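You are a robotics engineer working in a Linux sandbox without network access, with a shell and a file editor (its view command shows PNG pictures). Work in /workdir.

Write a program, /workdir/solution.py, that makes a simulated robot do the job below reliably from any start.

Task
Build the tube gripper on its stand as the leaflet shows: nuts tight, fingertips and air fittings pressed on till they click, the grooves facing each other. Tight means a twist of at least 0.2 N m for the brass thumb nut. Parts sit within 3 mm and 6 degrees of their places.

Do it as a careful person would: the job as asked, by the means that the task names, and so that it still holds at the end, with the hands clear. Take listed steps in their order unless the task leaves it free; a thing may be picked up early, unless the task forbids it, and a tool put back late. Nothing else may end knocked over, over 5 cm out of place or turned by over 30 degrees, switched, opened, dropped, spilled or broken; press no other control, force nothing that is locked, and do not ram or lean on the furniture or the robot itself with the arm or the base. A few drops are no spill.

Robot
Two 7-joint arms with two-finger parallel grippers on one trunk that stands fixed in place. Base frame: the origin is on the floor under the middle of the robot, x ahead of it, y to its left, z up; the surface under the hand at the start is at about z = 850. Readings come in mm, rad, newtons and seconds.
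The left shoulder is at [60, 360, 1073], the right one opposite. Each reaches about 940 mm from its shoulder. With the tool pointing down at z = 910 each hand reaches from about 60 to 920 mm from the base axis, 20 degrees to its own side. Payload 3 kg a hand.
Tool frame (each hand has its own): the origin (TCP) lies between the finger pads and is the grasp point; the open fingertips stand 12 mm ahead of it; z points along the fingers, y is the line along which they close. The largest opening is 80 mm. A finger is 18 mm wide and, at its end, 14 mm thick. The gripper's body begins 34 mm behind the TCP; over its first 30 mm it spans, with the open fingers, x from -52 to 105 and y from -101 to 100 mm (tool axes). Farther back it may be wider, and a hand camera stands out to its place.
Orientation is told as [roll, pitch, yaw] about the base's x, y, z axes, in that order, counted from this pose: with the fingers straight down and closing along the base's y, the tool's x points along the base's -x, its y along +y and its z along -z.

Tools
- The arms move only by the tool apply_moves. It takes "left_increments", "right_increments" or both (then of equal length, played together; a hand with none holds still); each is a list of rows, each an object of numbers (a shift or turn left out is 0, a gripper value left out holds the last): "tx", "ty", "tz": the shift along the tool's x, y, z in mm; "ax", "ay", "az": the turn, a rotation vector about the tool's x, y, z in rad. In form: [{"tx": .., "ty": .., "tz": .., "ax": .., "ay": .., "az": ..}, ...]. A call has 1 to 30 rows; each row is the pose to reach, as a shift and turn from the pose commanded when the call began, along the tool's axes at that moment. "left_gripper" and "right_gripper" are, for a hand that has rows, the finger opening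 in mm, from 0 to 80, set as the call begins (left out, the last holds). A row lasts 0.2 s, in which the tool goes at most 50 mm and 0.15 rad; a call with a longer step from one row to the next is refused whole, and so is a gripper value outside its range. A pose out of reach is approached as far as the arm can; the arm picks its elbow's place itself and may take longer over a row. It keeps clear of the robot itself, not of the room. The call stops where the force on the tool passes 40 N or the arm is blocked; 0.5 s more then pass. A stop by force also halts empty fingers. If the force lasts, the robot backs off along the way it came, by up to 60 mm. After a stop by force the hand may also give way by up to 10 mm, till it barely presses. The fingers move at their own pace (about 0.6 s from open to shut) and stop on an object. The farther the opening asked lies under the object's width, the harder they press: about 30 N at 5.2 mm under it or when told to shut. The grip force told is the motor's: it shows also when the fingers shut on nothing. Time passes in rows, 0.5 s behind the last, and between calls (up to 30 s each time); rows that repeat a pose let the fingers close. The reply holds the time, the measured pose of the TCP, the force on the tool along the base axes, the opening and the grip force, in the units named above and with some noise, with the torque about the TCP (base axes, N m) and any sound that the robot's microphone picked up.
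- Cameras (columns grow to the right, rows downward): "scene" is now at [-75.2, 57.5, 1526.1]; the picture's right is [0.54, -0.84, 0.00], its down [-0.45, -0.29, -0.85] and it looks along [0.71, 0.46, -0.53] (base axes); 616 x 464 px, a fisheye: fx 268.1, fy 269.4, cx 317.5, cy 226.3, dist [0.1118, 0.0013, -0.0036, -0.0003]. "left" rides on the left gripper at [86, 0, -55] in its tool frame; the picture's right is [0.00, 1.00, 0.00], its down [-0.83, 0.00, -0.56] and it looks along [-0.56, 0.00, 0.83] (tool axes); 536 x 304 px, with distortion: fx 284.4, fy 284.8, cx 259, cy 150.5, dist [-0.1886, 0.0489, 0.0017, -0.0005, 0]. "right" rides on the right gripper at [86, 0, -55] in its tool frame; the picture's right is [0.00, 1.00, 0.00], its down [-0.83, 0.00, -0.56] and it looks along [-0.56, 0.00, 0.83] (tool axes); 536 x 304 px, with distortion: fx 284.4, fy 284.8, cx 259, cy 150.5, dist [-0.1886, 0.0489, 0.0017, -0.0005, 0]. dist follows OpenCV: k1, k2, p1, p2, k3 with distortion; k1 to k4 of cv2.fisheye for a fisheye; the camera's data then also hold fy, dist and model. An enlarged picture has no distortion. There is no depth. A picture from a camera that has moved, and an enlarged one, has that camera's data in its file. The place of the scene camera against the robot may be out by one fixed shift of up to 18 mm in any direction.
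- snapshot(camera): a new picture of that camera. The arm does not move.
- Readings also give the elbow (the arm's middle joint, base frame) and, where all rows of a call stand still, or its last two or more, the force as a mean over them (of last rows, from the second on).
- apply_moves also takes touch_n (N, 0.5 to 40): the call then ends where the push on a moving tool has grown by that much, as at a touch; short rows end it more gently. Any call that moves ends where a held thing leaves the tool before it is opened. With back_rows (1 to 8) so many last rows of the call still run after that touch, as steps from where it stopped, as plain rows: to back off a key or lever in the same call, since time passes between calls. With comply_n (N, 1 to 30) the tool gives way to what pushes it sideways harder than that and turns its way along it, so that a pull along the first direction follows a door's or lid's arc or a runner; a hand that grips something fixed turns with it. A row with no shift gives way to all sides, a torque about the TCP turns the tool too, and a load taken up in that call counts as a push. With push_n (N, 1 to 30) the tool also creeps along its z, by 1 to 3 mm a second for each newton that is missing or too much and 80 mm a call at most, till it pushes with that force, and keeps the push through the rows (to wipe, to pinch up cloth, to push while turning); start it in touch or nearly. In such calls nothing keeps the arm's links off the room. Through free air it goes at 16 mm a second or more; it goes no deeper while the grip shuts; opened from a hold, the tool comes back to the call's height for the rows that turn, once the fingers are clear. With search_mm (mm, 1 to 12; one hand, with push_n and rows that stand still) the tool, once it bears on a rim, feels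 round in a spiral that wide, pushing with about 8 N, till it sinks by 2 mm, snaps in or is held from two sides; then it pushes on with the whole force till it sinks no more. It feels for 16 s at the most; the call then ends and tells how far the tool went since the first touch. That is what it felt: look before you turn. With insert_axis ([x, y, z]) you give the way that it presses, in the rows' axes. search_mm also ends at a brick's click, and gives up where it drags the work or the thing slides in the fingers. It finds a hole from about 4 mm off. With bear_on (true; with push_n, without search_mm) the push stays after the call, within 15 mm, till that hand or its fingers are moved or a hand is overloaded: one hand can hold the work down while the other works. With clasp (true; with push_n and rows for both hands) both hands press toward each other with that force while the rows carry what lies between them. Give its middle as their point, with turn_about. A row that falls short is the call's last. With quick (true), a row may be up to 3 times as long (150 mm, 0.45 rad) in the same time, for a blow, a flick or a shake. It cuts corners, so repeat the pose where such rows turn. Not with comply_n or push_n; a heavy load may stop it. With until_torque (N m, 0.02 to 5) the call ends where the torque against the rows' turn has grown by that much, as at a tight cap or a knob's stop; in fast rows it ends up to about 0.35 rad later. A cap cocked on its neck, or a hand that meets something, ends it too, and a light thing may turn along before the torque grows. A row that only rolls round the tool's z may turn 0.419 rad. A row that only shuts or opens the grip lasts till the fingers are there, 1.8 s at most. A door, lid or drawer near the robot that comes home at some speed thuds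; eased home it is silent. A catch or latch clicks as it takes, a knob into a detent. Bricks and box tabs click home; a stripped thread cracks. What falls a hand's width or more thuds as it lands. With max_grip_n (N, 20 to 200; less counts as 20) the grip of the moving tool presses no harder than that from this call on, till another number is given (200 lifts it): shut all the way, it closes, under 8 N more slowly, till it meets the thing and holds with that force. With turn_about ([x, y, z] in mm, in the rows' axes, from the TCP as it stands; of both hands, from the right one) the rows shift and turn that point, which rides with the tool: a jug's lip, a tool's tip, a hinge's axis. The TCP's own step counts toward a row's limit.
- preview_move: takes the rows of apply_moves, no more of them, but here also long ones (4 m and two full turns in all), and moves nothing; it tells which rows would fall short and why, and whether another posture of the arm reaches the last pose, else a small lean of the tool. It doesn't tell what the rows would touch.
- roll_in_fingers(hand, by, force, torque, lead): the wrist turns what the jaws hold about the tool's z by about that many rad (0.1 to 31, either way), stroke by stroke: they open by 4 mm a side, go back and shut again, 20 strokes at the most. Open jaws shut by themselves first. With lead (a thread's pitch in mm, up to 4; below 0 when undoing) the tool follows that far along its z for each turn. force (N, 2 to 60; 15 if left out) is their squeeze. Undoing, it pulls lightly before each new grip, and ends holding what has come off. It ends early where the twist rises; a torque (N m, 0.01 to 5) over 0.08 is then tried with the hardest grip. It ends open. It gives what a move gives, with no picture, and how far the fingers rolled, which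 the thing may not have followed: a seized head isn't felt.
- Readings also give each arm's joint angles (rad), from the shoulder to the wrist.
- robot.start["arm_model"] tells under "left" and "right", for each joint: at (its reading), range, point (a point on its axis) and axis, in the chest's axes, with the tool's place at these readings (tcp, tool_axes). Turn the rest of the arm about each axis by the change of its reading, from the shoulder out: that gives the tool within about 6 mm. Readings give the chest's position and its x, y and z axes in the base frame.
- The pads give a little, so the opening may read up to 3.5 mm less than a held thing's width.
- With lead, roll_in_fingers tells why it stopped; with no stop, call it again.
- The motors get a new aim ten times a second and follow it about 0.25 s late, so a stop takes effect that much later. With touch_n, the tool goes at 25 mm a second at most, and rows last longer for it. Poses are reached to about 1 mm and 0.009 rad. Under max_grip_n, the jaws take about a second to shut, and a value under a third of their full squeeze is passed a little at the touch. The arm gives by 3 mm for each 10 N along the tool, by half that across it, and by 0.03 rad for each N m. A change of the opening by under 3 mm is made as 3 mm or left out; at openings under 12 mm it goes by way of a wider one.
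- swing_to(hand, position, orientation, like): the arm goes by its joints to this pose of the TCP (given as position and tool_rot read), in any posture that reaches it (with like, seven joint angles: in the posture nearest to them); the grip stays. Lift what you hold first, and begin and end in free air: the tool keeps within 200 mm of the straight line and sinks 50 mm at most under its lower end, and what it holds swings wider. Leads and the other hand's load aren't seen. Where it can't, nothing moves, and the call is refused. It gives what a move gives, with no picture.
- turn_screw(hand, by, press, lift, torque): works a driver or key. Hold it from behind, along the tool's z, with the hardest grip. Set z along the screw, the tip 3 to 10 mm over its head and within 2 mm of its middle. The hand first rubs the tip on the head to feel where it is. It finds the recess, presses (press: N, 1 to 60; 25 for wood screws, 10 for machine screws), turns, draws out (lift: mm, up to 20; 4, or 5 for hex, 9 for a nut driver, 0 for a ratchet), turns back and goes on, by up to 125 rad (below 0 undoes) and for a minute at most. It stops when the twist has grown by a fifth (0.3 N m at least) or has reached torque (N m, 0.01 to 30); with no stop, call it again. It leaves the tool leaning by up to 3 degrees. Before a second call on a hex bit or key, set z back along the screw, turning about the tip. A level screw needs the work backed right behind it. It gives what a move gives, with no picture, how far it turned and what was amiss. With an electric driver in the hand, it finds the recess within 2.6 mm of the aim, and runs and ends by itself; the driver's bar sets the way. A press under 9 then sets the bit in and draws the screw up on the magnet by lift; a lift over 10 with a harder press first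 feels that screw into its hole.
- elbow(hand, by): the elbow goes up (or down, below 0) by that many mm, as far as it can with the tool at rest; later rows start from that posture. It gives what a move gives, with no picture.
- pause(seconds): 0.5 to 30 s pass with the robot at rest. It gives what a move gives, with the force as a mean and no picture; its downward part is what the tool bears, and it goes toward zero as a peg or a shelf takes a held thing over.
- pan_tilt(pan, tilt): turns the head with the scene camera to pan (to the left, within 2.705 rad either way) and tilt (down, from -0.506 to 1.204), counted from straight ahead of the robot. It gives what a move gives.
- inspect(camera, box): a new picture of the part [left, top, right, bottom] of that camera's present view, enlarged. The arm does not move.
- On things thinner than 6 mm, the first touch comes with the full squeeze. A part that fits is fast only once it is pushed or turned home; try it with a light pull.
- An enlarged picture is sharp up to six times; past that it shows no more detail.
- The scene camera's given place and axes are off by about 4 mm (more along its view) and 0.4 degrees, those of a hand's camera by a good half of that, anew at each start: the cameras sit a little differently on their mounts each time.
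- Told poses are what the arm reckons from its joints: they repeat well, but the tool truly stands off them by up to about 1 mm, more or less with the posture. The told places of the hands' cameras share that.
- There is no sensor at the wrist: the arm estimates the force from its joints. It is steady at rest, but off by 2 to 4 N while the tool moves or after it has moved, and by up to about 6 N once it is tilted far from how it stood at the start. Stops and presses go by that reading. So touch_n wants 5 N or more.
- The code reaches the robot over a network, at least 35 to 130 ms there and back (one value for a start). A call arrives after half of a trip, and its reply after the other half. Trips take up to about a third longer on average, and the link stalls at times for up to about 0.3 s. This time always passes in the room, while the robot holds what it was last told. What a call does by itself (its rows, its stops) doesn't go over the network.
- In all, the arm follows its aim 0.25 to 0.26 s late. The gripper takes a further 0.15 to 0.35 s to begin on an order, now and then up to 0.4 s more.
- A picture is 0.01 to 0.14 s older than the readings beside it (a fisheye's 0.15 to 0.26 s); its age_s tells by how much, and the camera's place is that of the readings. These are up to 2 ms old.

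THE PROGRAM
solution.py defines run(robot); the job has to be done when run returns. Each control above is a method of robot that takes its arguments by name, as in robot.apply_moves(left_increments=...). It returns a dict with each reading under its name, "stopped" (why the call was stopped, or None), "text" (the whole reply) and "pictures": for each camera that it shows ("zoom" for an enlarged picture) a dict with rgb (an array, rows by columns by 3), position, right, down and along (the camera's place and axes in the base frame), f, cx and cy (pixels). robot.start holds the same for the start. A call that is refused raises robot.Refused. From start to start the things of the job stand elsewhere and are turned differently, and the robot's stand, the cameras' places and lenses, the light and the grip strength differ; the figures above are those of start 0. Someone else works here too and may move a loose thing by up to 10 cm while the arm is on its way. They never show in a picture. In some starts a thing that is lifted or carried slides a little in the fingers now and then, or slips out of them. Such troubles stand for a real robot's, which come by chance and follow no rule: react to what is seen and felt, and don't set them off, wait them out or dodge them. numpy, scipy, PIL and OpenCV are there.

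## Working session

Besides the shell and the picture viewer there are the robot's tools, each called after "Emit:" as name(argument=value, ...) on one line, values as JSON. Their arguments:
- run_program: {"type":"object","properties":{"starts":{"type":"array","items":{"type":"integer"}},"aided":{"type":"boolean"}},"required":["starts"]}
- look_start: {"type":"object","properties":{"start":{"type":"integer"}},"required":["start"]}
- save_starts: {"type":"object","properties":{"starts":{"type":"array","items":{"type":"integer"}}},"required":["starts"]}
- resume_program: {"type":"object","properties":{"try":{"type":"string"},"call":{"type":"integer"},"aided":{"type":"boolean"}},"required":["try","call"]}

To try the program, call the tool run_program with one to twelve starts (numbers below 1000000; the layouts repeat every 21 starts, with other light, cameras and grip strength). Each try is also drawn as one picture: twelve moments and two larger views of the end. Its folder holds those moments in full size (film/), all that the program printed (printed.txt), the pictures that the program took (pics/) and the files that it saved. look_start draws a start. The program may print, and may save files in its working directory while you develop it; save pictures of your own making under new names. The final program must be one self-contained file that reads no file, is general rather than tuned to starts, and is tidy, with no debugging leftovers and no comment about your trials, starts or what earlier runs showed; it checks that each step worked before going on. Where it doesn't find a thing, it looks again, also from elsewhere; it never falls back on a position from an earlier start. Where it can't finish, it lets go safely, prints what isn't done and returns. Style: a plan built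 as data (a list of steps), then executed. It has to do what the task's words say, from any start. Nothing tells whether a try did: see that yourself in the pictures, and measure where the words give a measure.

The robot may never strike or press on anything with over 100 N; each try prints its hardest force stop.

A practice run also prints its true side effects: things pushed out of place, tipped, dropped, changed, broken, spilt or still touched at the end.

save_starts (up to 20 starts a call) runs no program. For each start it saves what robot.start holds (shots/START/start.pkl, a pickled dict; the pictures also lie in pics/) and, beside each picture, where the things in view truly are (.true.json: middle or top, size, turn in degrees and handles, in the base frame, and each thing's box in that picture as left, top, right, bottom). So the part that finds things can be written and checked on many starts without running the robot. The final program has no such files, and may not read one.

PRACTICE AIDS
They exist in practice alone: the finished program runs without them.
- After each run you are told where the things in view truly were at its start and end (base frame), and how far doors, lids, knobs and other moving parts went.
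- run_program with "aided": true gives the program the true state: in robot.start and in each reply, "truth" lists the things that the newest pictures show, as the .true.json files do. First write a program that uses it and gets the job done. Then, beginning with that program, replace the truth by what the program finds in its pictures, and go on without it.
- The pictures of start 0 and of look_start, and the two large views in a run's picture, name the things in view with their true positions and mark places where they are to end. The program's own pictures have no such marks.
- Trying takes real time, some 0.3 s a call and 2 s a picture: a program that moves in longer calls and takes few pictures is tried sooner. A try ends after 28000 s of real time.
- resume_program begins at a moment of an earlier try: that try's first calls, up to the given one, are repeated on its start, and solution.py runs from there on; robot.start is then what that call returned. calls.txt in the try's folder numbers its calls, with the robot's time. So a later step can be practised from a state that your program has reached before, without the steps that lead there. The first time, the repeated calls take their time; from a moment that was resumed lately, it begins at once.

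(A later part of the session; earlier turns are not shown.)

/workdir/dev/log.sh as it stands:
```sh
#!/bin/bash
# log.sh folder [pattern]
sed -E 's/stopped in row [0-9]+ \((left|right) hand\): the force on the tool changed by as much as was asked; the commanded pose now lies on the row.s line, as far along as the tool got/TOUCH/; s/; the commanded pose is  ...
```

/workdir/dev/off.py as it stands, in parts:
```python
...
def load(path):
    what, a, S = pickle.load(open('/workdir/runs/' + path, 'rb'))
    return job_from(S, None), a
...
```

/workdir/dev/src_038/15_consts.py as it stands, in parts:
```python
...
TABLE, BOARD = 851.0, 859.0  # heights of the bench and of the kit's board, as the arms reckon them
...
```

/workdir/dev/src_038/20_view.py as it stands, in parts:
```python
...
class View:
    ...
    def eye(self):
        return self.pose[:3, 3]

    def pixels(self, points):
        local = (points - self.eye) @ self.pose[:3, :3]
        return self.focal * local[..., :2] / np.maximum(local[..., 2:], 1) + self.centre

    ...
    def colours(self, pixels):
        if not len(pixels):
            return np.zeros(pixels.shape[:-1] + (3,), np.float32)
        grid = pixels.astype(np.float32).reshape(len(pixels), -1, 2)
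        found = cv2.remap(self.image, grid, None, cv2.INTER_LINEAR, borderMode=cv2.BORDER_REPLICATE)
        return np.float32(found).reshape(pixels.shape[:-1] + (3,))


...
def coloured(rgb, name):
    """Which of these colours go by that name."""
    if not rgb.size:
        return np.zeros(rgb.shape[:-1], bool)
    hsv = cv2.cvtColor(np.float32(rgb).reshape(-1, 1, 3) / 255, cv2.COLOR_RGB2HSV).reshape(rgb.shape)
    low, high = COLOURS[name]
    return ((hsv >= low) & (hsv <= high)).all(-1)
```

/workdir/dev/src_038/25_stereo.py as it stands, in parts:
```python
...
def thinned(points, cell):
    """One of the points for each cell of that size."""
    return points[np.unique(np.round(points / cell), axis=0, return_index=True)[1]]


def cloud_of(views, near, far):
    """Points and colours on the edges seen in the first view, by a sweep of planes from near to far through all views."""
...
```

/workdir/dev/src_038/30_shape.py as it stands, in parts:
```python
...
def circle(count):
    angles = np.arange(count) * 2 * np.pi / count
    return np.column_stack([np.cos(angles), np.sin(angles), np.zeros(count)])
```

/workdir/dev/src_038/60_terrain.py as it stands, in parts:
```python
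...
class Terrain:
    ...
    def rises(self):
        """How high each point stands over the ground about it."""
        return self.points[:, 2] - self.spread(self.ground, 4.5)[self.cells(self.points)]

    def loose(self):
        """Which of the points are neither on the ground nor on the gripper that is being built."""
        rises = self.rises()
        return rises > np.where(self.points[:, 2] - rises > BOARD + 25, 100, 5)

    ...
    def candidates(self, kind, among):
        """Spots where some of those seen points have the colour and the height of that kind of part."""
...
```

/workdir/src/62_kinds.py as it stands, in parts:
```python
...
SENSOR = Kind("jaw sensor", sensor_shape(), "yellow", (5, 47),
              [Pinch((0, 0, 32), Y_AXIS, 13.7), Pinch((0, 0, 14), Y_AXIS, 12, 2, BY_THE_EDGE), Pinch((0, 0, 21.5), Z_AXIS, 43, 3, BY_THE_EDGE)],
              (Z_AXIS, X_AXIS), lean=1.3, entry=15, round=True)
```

```bash
cd /workdir; W=190 dev/log.sh 041_start115 | awk '$1>=870'; W=190 dev/log.sh 041_start108 | awk '$1>=105 && $1<=135'; ls runs/041_start115/*.png
```

```text
 872 1400s touch right TOUCH [0.55 0.5 -1.37] slant 11.46 heading 180.0 -1.5
 873 1402s push [-0.2 -0.1 -0.1] [2.1, -3.7, 0.9] None
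 874 1403s push [0. 0. -0.1] [1.6, -4.4, 5.0] None
 875 1404s push [-0.2 0. -0.2] [2.2, -4.2, 7.4] None
 876 1405s push [0. 0.1 -0.2] [2.0, -6.2, 10.0] None
 877 1406s push [0. 0.1 -0.3] [1.9, -6.6, 13.0] None
 878 1407s push [0.2 0.1 -0.4] [1.7, -7.2, 16.1] None
 879 1408s SOUND heard: snap 'snap'
 879 1408s push [0. -0.1 -1.5] [-0.9, -6.9, 20.4] snap
 880 1410s ===== right jaw sensor
 880 1410s likely jaw sensor [(0.89, [470.0, -10.0]), (0.75, [384.0, -4.0]), (0.21, [742.0, 110.0]), (0.11, [833.0, 100.0])]
 891 1426s examine right jaw sensor 0.89 score 57 col 0.86 at [469.7 -11.3 872.3] up [-0. -0. 1.] low 850.8
 891 1426s move left final width 13.7 tcp in part [-0.2 0. 34. ] pick [-5. -44.] put [-5. 0.] to [589. 155. 879.] up [-0. -0. 1.] cpu 223 mem 204
 896 1444s swung right [-0.2 -0.58 -0.07 2.3 -0.04 1.42 -0.26]
 900 1452s pregrasp jaw sensor 0.88 score 62 col 0.86 at [470.2 -12.7 871.4] up [0. 0. 1.] low 849.8 d [0.42 -1.42 -1.14] [-0.2 -0.2 -0.1] deg
 905 1459s descent None [0.68 0.15 0.16] gap 12.8 13.7
 909 1465s work 0.87 score 393 at [617.8 208.7 922.3] up [-0. -0. 1.] low 858.8 d [-0.19 -0.36 -0.55] [0.1 -0. -0.7] deg
 911 1467s in hand jaw sensor 0.88 score 61 col 0.93 at [588. 155.7 930.3] up [-0.01 0. 1. ] low 908.8 d [0.11 0.37 -0.41] [0.3 0.8 -0. ] deg
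 911 1467s room 6.15
 915 1473s lower None [0.33 0.15 -0.17] [-1.0, 1.6, 4.2]
 918 1476s work 0.80 score 454 at [618.1 208.9 922.6] up [-0. -0. 1.] low 859.2 d [0.26 0.24 0.33] [0. -0. 0.] deg
 918 1476s seat jaw sensor 0.91 score 39 col 0.93 at [587.9 155. 900.5] up [-0.01 0.01 1. ] low 879.0 d [-0.1 -0.22 0.06] [0.3 -0.4 0. ] deg
 918 1476s ===== left jaw sensor
 918 1476s likely jaw sensor [(0.21, [742.0, 110.0]), (0.11, [833.0, 100.0]), (0.09, [827.0, 171.0]), (0.02, [810.0, 98.0])]
 928 1490s examine left jaw sensor 0.32 score -11 col 0.02 at [738.8 121.5 864.1] up [1. -0. 0.03] low 857.3 UNSURE
 928 1490s likely jaw sensor [(0.01, [825.0, 171.0]), (0.01, [811.0, 87.0]), (0.01, [821.0, 106.0]), (0.01, [806.0, 58.0])]
 972 1544s swung left [-0.21 -0.58 -0.07 2.3 -0.04 1.42 -0.26]
1011 1582s survey [608.09 209.46 858.98] 0.01 85873
1011 1582s likely jaw sensor [(0.09, [740.0, 113.0]), (0.02, [825.0, 172.0]), (0.01, [805.0, 74.0]), (0.01, [822.0, 98.0])]
1015 1598s swung right [-0.2 -0.58 -0.07 2.3 -0.04 1.42 -0.26]
1026 1612s examine left jaw sensor 0.46 score 8 col 0.02 at [811.4 171.5 856.4] up [0.98 -0.15 -0.13] low 847.6 UNSURE
1026 1612s likely jaw sensor [(0.01, [820.0, 326.0]), (0.0, [822.0, 103.0]), (0.0, [825.0, 171.0])]
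1035 1624s examine left jaw sensor 0.47 score 9 col 0.12 at [840.9 319.3 869.6] up [0.84 0.06 0.54] low 853.6 UNSURE
1035 1624s likely jaw sensor [(0.0, [820.0, 327.0]), (0.0, [822.0, 103.0]), (0.0, [825.0, 171.0])]
1045 1639s examine left jaw sensor 0.44 score 5 col 0.03 at [824.5 101.3 875.4] up [0.25 0.07 -0.97] low 853.6 UNSURE
1045 1639s likely jaw sensor [(0.01, [828.0, 103.0]), (0.0, [820.0, 327.0]), (0.0, [820.0, 168.0])]
1089 1692s swung left [-0.21 -0.58 -0.07 2.3 -0.04 1.42 -0.26]
1128 1728s survey [607.77 208.64 858.97] -0.0 95459
1128 1728s likely jaw sensor [(0.75, [383.0, -0.0]), (0.48, [612.0, 251.0]), (0.09, [828.0, 104.0]), (0.04, [823.0, 325.0])]
1138 1744s examine right jaw sensor 0.89 score 57 col 0.86 at [382.8 -0.7 872.3] up [-0. 0. 1.] low 850.7
1138 1744s move left final width 13.7 tcp in part [-0.2 0. 34. ] pick [-5. -44.] put [-5. -1.] to [589. 263. 879.] up [-0. 0. 1.] cpu 278 mem 216
1143 1758s swung right [-0.2 -0.58 -0.07 2.3 -0.04 1.42 -0.26]
1147 1766s pregrasp jaw sensor 0.93 score 69 col 0.86 at [383.8 -2.6 870.8] up [-0. 0. 1.] low 849.3 d [0.93 -1.94 -1.72] [-0.1 -0.1 -0. ] deg
1152 1772s descent None [0.35 -0.47 -0.2 ] gap 12.5 13.7
1156 1780s work 0.82 score 437 at [616.8 209. 922.7] up [0. 0. 1.] low 859.3 d [-1.26 0.07 0.07] [-0.1 -0. 0.1] deg
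1158 1782s in hand jaw sensor 0.88 score 61 col 0.78 at [587.1 263.7 926. ] up [0. 0. 1.] low 904.5 d [-0.83 0.41 0.82] [0.2 -0.2 0. ] deg
1158 1782s room 5.52
1162 1788s lower None [0.48 -0.08 -0.4 ] [-1.5, 2.1, 5.0]
1165 1792s work 0.84 score 488 at [617. 208.9 922.7] up [0. 0. 1.] low 859.2 d [0.19 -0.1 -0.02] [0. 0. 0.] deg
1165 1792s seat jaw sensor 0.91 score 38 at [588. 262.8 900.6] up [-0.01 0. 1. ] low 879.0 d [0.03 -0.36 0.06] [0.7 -0.3 0. ] deg
The gripper is built.
 107 123s examine left 0.85 score 281 at [684.1 139.3 870.9] up [-0. -0. 1.] low 856.5
 107 123s likely finger [(0.74, [564.0, 138.0]), (0.66, [553.0, 357.0]), (0.44, [880.0, 300.0]), (0.4, [692.0, 408.0])]
 107 123s likely thumb nut [(0.71, [664.0, -116.0]), (0.7, [664.0, -116.0]), (0.64, [806.0, 267.0]), (0.63, [806.0, 267.0])]
 107 123s likely fingertip [(0.84, [705.0, -121.0]), (0.66, [798.0, -51.0])]
 107 123s likely air fitting [(0.55, [624.0, -197.0]), (0.55, [624.0, -197.0]), (0.48, [715.0, -186.0]), (0.48, [715.0, -186.0])]
 107 123s likely jaw sensor [(0.73, [529.0, 88.0]), (0.69, [519.0, 45.0]), (0.2, [866.0, 75.0]), (0.02, [677.0, 463.0])]
 107 123s ===== finger into the open
 118 168s examine left finger 0.53 score 35 at [866.7 313. 877.9] up [-0.02 -0.46 -0.89] low 852.6 UNSURE
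 125 177s likely finger [(0.74, [564.0, 138.0]), (0.66, [553.0, 357.0]), (0.39, [692.0, 408.0]), (0.27, [844.0, -76.0])]
 135 208s examine left finger 0.84 score 146 at [564.2 138. 884.8] up [0. 0. 1.] low 857.7
 135 208s future cost 0.07
 135 208s future cost 0.07
runs/041_start115/film.png
runs/041_start115/terrain_0092.png
runs/041_start115/terrain_1011.png
runs/041_start115/terrain_1128.png
```

```bash
cd /workdir; cat src/25_stereo.py; ls runs/041_start115/pics | wc -l; ls runs/041_start115/pics | sed -n 1,6p; sed -n '972,1011p' runs/041_start115/calls.txt | cut -c1-150; python - <<'EOF'
import cv2,numpy as np
ims=[cv2.imread('/workdir/runs/041_start115/terrain_%s.png'%n)[200:,250:850] for n in ('1011','1128')]
cv2.imwrite('/tmp/m.png',np.hstack(ims))
EOF
```

```text
# ---------------------------------------------------------------- depth from several pictures

def neighbours(points, among, reach):
    """How many of those points lie within reach of each of these."""
    return cKDTree(among).query_ball_point(points, reach, return_length=True)


def thinned(points, cell):
    """One of the points for each cell of that size."""
    return points[np.unique(np.round(points / cell), axis=0, return_index=True)[1]]


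def cloud_of(views, near, far):
    """Points and colours on the edges seen in the first view, by a sweep of planes from near to far through all views."""
    main, others = views[0], views[1:]
    corners = np.float32([(0, 0), (1, 0), (1, 1), (0, 1)]) * main.size

    def detail(view):
        tone = np.log(np.float32(view.image) + 25)
        return tone - cv2.GaussianBlur(tone, (0, 0), 2.5)

    def energy(image):
        return cv2.transform(image * image, np.ones((1, 3)))

    own = detail(main)
    strength = cv2.blur(energy(own), (7, 7))
    rows, columns = np.nonzero(energy(own) > np.maximum(2e-3, 0.8 * strength))
    base = max(norm(view.eye - main.eye) for view in others)
    nearness = np.arange(1 / far, 1 / near, 0.6 / (base * main.focal))
    costs = np.zeros((len(nearness), len(rows)), np.float32)
    for view in others:
        other = detail(view)
        for cost, depth in zip(costs, 1 / nearness):
            warp = cv2.getPerspectiveTransform(np.float32(corners), np.float32(view.pixels(main.eye + depth * main.rays(corners))))
            seen = cv2.warpPerspective(other, warp, tuple(main.size), flags=cv2.INTER_LINEAR | cv2.WARP_INVERSE_MAP)
            cost += np.minimum(cv2.blur(energy(seen - own), (7, 7))[rows, columns] / (strength[rows, columns] + 4e-4), 1) / len(others)
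    best, index = np.clip(costs.argmin(0), 1, len(nearness) - 2), np.arange(len(rows))
    before, at, after = (costs[best + step, index] for step in (-1, 0, 1))
    costs[np.clip(best + np.arange(-3, 4)[:, None], 0, len(nearness) - 1), index] = 1
    sure = (at < 0.2) & (at < 0.5 * costs.min(0) - 0.02) & (at < before) & (at < after)
    level = best + 0.5 * (before - after) / np.maximum(before - 2 * at + after, 1e-6)
    points = main.eye + main.rays(np.column_stack([columns, rows])) / np.interp(level, np.arange(len(nearness)), nearness)[:, None]
    sure &= main.shows(points) & (points[:, 2] > TABLE - 10)
    sure[sure] = neighbours(points[sure], points[sure], 5 / main.scale(points[sure])) >= 6
    high = sure & (points[:, 2] > TABLE + 80)
    crowded = neighbours(points[high], points[sure], 20 / main.scale(points[high])) >= 30
    sure[high] = crowded & (neighbours(points[high], thinned(points[sure], 5), 25) >= 6)
    return points[sure], main.image[rows[sure], columns[sure]]
624
000_left.json
000_left.png
000_right.json
000_right.png
000_scene.json
000_scene.png
972 1544.5 s pause
973 1547.8 s apply_moves
974 1547.9 s inspect
975 1549.1 s apply_moves
976 1549.1 s inspect
977 1550.3 s apply_moves
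978 1550.3 s inspect
979 1555.5 s apply_moves
980 1556.4 s apply_moves
981 1556.5 s inspect
982 1557.7 s apply_moves
983 1557.7 s inspect
984 1559.0 s apply_moves
985 1559.1 s inspect
986 1562.0 s apply_moves
987 1563.2 s apply_moves
988 1563.2 s inspect
989 1563.3 s inspect
990 1564.5 s apply_moves
991 1564.5 s inspect
992 1564.6 s inspect
993 1565.7 s apply_moves
994 1565.8 s inspect
995 1565.9 s inspect
996 1571.4 s apply_moves
997 1571.4 s inspect
998 1571.5 s inspect
999 1572.7 s apply_moves
1000 1572.7 s inspect
1001 1572.8 s inspect
1002 1574.0 s apply_moves
1003 1574.0 s inspect
1004 1574.1 s inspect
1005 1578.7 s apply_moves
1006 1579.7 s apply_moves
1007 1579.7 s inspect
1008 1580.9 s apply_moves
1009 1580.9 s inspect
1010 1582.1 s apply_moves
1011 1582.2 s inspect
```

View /tmp/m.png

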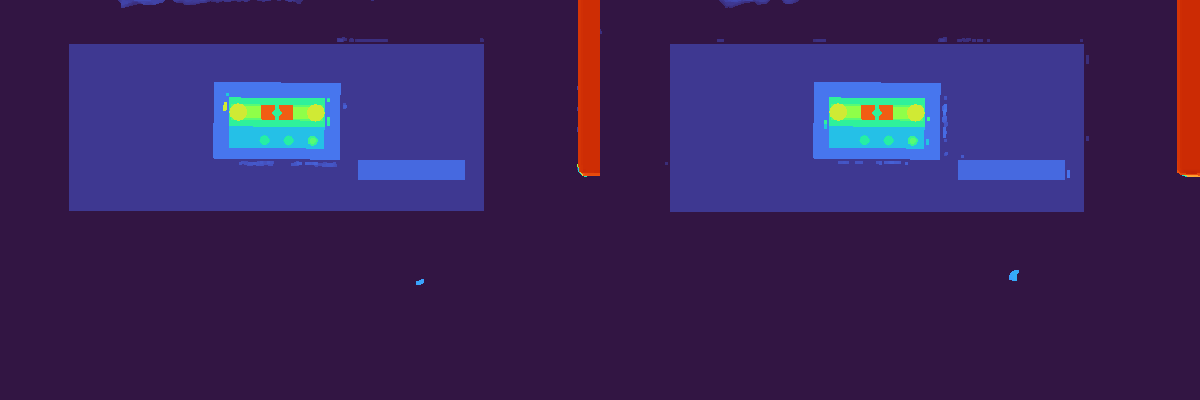

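```bash
cd /workdir; ls runs/041_start115/pics | grep png | awk -F_ '$1>=985 && $1<=1012' | tr '\n' ' '; cat dev/mont.py; ls runs/041_start115/pics | tail -3
```

```text
1000_zoom.png 1003_zoom.png 1004_zoom.png 1006_zoom.png 1007_zoom.png 1009_zoom.png 1010_zoom.png 986_zoom.png 990_zoom.png 992_zoom.png 994_zoom.png 996_zoom.png 998_zoom.png import sys
from PIL import Image
def mont(files,out,cols=3,rot=0,scale=1):
    ims=[Image.open(f).convert('RGB') if isinstance(f,str) else Image.fromarray(f) for f in files]
    if rot: ims=[i.rotate(rot,expand=True) for i in ims]
    w=max(i.width for i in ims);h=max(i.height for i in ims)
    W=Image.new('RGB',(w*cols,h*((len(ims)+cols-1)//cols)))
    for k,i in enumerate(ims): W.paste(i,(w*(k%cols),h*(k//cols)))
    if scale!=1: W=W.resize((int(W.width*scale),int(W.height*scale)),Image.LANCZOS)
    W.save(out)
if __name__=='__main__':
    mont(sys.argv[5:],sys.argv[1],int(sys.argv[2]),int(sys.argv[3]),float(sys.argv[4]))
996_zoom.png
998_zoom.json
998_zoom.png
```

```bash
cd /workdir; cat > /tmp/p1.py <<'EOF'
import json,glob,numpy as np,cv2,os
ims=[]
for f in sorted(glob.glob('/workdir/runs/041_start115/pics/*_zoom.json'),key=lambda f:int(os.path.basename(f).split('_')[0])):
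    n=int(os.path.basename(f).split('_')[0])
    if not (880<=n<=895 or 925<=n<=1015): continue
    j=json.load(open(f)); R=np.array([j['right'],j['down'],j['along']]); l=R@(np.array([383,-1,875])-j['position']); u=j['f']*l[:2]/l[2]+(j['cx'],j['cy'])
    if l[2]>0 and 0<u[0]<536 and 0<u[1]<304:
        im=cv2.imread(f[:-4]+'png'); cv2.circle(im,tuple(u.astype(int).tolist()),25,(255,0,255),1); cv2.putText(im,str(n),(4,20),0,.7,(0,255,255),2); ims.append(im); print(n,u.round(),np.round(j['position']))
while len(ims)%3: ims.append(ims[0]*0)
cv2.imwrite('/tmp/m.png',np.vstack([np.hstack(ims[i:i+3]) for i in range(0,len(ims),3)]))
EOF
python /tmp/p1.py
```

```text
888 [144. 199.] [ 323.  117. 1029.]
890 [163. 198.] [ 336.  138. 1028.]
892 [146. 204.] [ 339.  108. 1039.]
942 [369.  33.] [ 386.  -58. 1048.]
944 [373.  36.] [ 373.  -37. 1048.]
946 [365.  35.] [ 402.  -49. 1058.]
```

View /tmp/m.png

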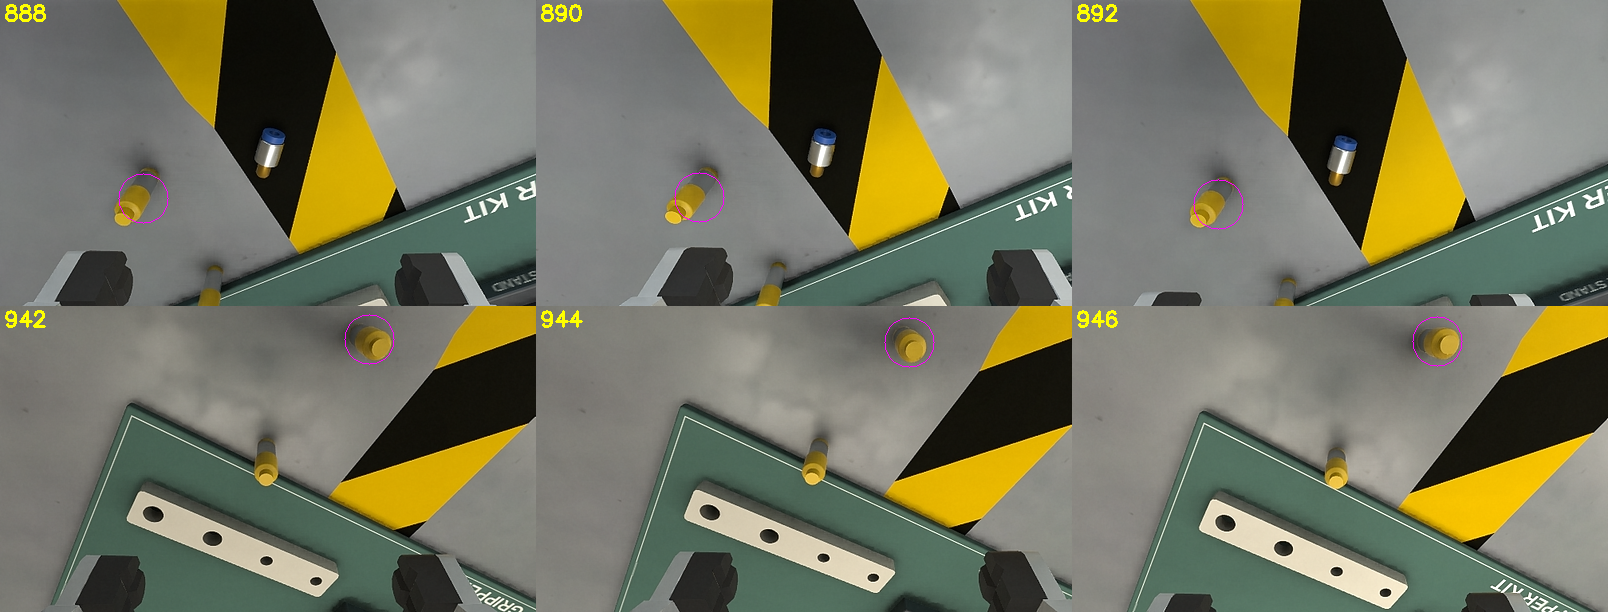

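```bash
cd /workdir/dev; cat > /tmp/a3.py <<'EOF'
import sys; sys.path.insert(0,'/workdir/dev')
from off import *
for st in ('0880','0918'):
    job,a = load('041_start115/state/%s_step.pkl'%st)
    t=job.terrain; P=t.points; near=norm(P[:,:2]-(383,-1),axis=1)<14
    print(st,len(P[near]),np.percentile(P[near][:,2],(0,25,50,75,100)) if near.any() else None, coloured(t.colours[near],'yellow').sum(), (t.loose()&near).sum())
    ok=near&coloured(t.colours,'yellow')&(t.rises()>5)&(t.rises()<47); print(' thinned',len(thinned(P[ok],2.5)),'need',SENSOR.shape.radius/6)
    print([c.round() for c in t.candidates(SENSOR,np.ones(len(P),bool)) if norm(c[:2]-(383,-1))<40])
views=job.scans[-1]; h=views[0].eye[2]-TABLE
P,C=cloud_of(views,.45*h,3*h); near=norm(P[:,:2]-(383,-1),axis=1)<14
print(len(P),near.sum(),P[near][:5],C[near][:5])
im=views[0].image.copy()
for u in views[0].pixels(P).round().astype(int): im[u[1],u[0]]=(255,0,255)
cv2.imwrite('/tmp/m.png',cv2.resize(im[...,::-1],None,fx=2,fy=2,interpolation=cv2.INTER_NEAREST))
print(cv2.cvtColor(np.float32(views[0].image[25:50:4,360:392:4])/255,cv2.COLOR_RGB2HSV)[...,1].round(2))
EOF
python /tmp/a3.py
```

```text
0880 524 [848.47 871.81 884.68 887.94 894.54] 299 469
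 thinned 42 need 3.671549778741639
[array([382.,  -0., 882.])]
0918 89 [885.9  887.41 888.38 888.66 894.1 ] 14 89
 thinned 3 need 3.671549778741639
[]
9177 89 [[381.51  -5.38 893.05]
 [381.3   -5.08 893.32]
 [381.85  -5.16 893.2 ]
 [382.41  -5.22 893.02]
 [381.97  -4.58 893.44]] [[106  81   9]
 [110  84   9]
 [107  81   8]
 [100  76   7]
 [160 131  43]]
[[0.51 0.68 0.69 0.78 0.76 0.68 0.46 0.09]
 [0.7  0.73 0.81 0.81 0.8  0.76 0.76 0.55]
 [0.75 0.83 0.81 0.82 0.92 0.75 0.74 0.72]
 [0.74 0.8  0.82 0.95 0.73 0.75 0.75 0.74]
 [0.73 0.8  0.81 0.74 0.75 0.75 0.75 0.72]
 [0.53 0.77 0.77 0.75 0.76 0.76 0.75 0.52]
 [0.11 0.5  0.77 0.8  0.76 0.76 0.61 0.12]]
```

View /tmp/m.png

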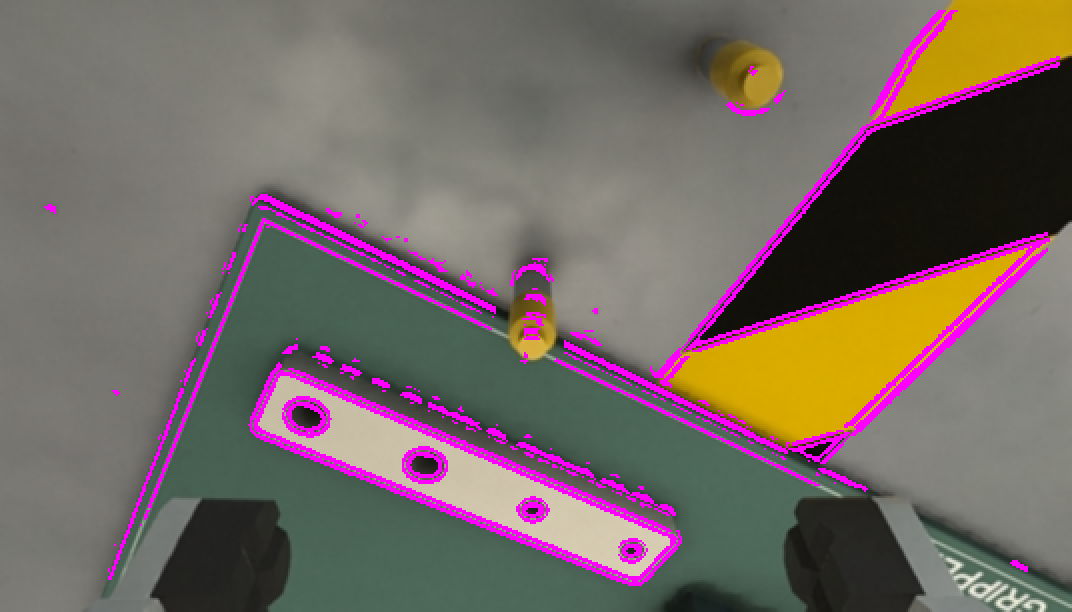

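```bash
cd /workdir; ls; wc -l src/*.py; df -h . | tail -1; cat src/60_terrain.py
```

```text
build.py
dev
pics
runs
shots
solution.py
src
start0
   18 src/00_head.py
   74 src/10_geometry.py
   12 src/15_consts.py
   69 src/20_view.py
   48 src/25_stereo.py
  107 src/30_shape.py
  107 src/32_models.py
  133 src/40_fit.py
   61 src/50_chain.py
  124 src/55_arm.py
  126 src/60_terrain.py
  132 src/62_kinds.py
  150 src/64_planner.py
  297 src/70_scout.py
  426 src/80_job.py
 1884 total
/dev/vda        252G   44G   38G  54% /
# ---------------------------------------------------------------- what is in the hand's way

SPARE = 10.0  # by how much the jaws open wider than the part
FINGER = skin([((-9, 9), (0, 14 + SPARE / 2), (-6, 12)), ((-10.5, 10.5), (0, 25 + SPARE / 2), (-34, -15))], 6.5)
FINGERS = np.vstack([FINGER, FINGER * (1, -1, 1)])
SPREAD = np.repeat([Y_AXIS, -Y_AXIS], len(FINGER), 0) / 2
HAND = skin([((-19, 19), (-101, 101), (-60, -34)), ((-25, 25), (-101, 101), (-105, -62)), ((-52, -28), (-15, 15), (-83, -47)),
             ((76, 96), (-15, 15), (-84, -51)), ((96, 110), (-15, 15), (-84, -66)), ((30, 76), (-15, 15), (-100, -73)),
             ((-44, 44), (-44, 44), (-290, -110))], 19)
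NOTHING = np.zeros((0, 3))
TIGHT, ROOMY, WIDE = 1.5, 5.0, 20.0  # clearances in mm


class Terrain:
    """Heights over the bench: the known shapes are the ground, and seen points stand for everything else."""

    CELL, CORNER, SIZE = 1.5, np.array([200, -800]), np.array([600, 1200])

    def __init__(self):
        self.points, self.colours = NOTHING, NOTHING
        self.build([])

    def cells(self, points):
        cells = np.clip((points[..., :2] - self.CORNER) / self.CELL + 0.5, 0, self.SIZE - 1).astype(int)
        return cells[..., 0], cells[..., 1]

    def spread(self, heights, margin):
        size = 2 * round(margin / self.CELL) + 1
        return cv2.dilate(heights, cv2.getStructuringElement(cv2.MORPH_ELLIPSE if 3 < size < 20 else cv2.MORPH_RECT, (size, size)))

    def build(self, things):
        """Make the ground from pairs of shape and pose."""
        self.ground, self.maps = np.full(self.SIZE, TABLE, np.float32), {}
        pieces = [put(pose, piece) for shape, pose in things for piece in shape.pieces]
        for corners in sorted(pieces, key=lambda corners: corners[:, 2].max()):
            outline = cv2.convexHull(np.int32((corners[:, 1::-1] - self.CORNER[::-1]) / self.CELL * 16))
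            cv2.fillConvexPoly(self.ground, outline, float(corners[:, 2].max()), shift=4)

    def forget(self, which):
        self.points, self.colours, self.maps = self.points[~which], self.colours[~which], {}

    def add(self, points, colours):
        inside = ((points[:, :2] > self.CORNER) & (points[:, :2] < self.CORNER + self.CELL * self.SIZE)).all(1)
        self.points, self.colours, self.maps = np.vstack([self.points, points[inside]]), np.vstack([self.colours, colours[inside]]), {}

    def rises(self):
        """How high each point stands over the ground about it."""
        return self.points[:, 2] - self.spread(self.ground, 4.5)[self.cells(self.points)]

    def loose(self):
        """Which of the points are neither on the ground nor on the gripper that is being built."""
        rises = self.rises()
        return rises > np.where(self.points[:, 2] - rises > BOARD + 25, 100, 5)

    def heights(self, margin=0):
        """The highest thing within the margin of each cell; gaps between seen edges count as filled, and so does all behind a big thing."""
        if not self.maps:
            points = self.points[self.loose()]
            seen = np.full(self.SIZE, TABLE, np.float32)
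            np.maximum.at(seen, self.cells(points), points[:, 2])
            tall = np.where(seen > TABLE + 66, seen, np.float32(TABLE))
            filled = [-self.spread(-self.spread(layer, gap), gap) for layer, gap in ((seen, 7), (tall, 30))]
            behind = np.maximum.accumulate(np.where(filled[1] > TABLE + 100, filled[1], np.float32(TABLE)))
            filled.append(self.spread(-self.spread(-behind, 30), 30))
            self.maps[0] = np.maximum(self.ground, self.spread(np.max(filled, 0), 1.5))
        if margin not in self.maps:
            self.maps[margin] = self.spread(self.maps[0], margin)
        return self.maps[margin]

    def above(self, points, margin):
        """How far the lowest of each set of points is above all that lies within the margin."""
        return (points[..., 2] - self.heights(margin)[self.cells(points)]).min(-1, initial=np.inf)

    def headroom(self, tools, widths, margin, load=NOTHING):
        """How far the hand, open for parts of these widths, could sink from each pose and still keep the margin."""
        result = np.zeros(len(tools))
        for first in range(0, len(tools), 200):
            some = slice(first, first + 200)
            poses, fingers = tools[some], FINGERS + np.broadcast_to(widths, len(tools))[some, None, None] * SPREAD
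            groups = (fingers, margin), (load, margin), (HAND, margin + 7)
            result[some] = np.min([self.above(put(poses, points), room) - room / 2 for points, room in groups], 0)
        return result

    def under(self, point, height):
        """The point at that height over the ground under this one."""
        return np.append(point[:2], self.ground[self.cells(point)] + height)

    def levels(self, spot, radius):
        """The heights of the ground about the spot, the widest first."""
        heights, counts = np.unique(self.ground[self.cells(spot + np.vstack([circle(8) * radius, circle(8) * radius / 3]))], return_counts=True)
        return heights[np.argsort(-counts)[:3]]

    def candidates(self, kind, among):
        """Spots where some of those seen points have the colour and the height of that kind of part."""
        rises = self.rises()
        alike = np.any([coloured(self.colours, name) for name in kind.colours.split()], 0)
        points = thinned(self.points[among & alike & (rises > kind.heights[0]) & (rises < kind.heights[1])], 2.5)
        spots, radius = [], kind.shape.radius
        while len(points):
            counts = neighbours(points[:, :2], points[:, :2], radius)
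            if counts.max() < radius / 6:
                break
            group = norm(points[:, :2] - points[counts.argmax(), :2], axis=1) <= radius
            spots.append(np.percentile(points[group], (3, 97), axis=0).mean(0))
            points = points[~group]
        return spots

    def open_ways(self, corners, length, goal):
        """Shifts along the ground for a thing with these corners: first those that take it into the open and towards the goal."""
        ways = circle(16)
        cells = self.cells(corners + length * ways[:, None, None] * np.array([0.2, 0.5, 1])[:, None, None])
        steps = [np.clip(np.abs(self.heights(margin)[cells] - corners[:, 2].min()) - 2, 0, 6) for margin in (0, 0, ROOMY, WIDE)]
        return length * ways[np.argsort(np.mean(steps, (0, 2, 3)) - 0.4 * ways @ unit(goal - corners.mean(0)))]

    def free_spots(self, near, radius):
        """Level places with room round them, the best first."""
        heights = self.heights()
        level = self.spread(heights, 1.5) + self.spread(-heights, 1.5) < 1
        room = cv2.distanceTransform(np.uint8(level & (heights < BOARD + 1)), cv2.DIST_L2, 5) * self.CELL
        spots = near + np.array(list(product(range(-30, 300, 10), range(-300, 301, 10), [0])))
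        spots[:, 2], room = heights[self.cells(spots)], room[self.cells(spots)]
        cost = norm(spots[:, :2] - near[:2], axis=1) / 100 + np.maximum(radius + 50 - room, 0) / 8 + np.where(room > radius + 10, 0, np.inf)
        while np.isfinite(cost.min()):
            spot = spots[cost.argmin()]
            yield spot
            cost[norm(spots - spot, axis=1) < 110] = np.inf
```

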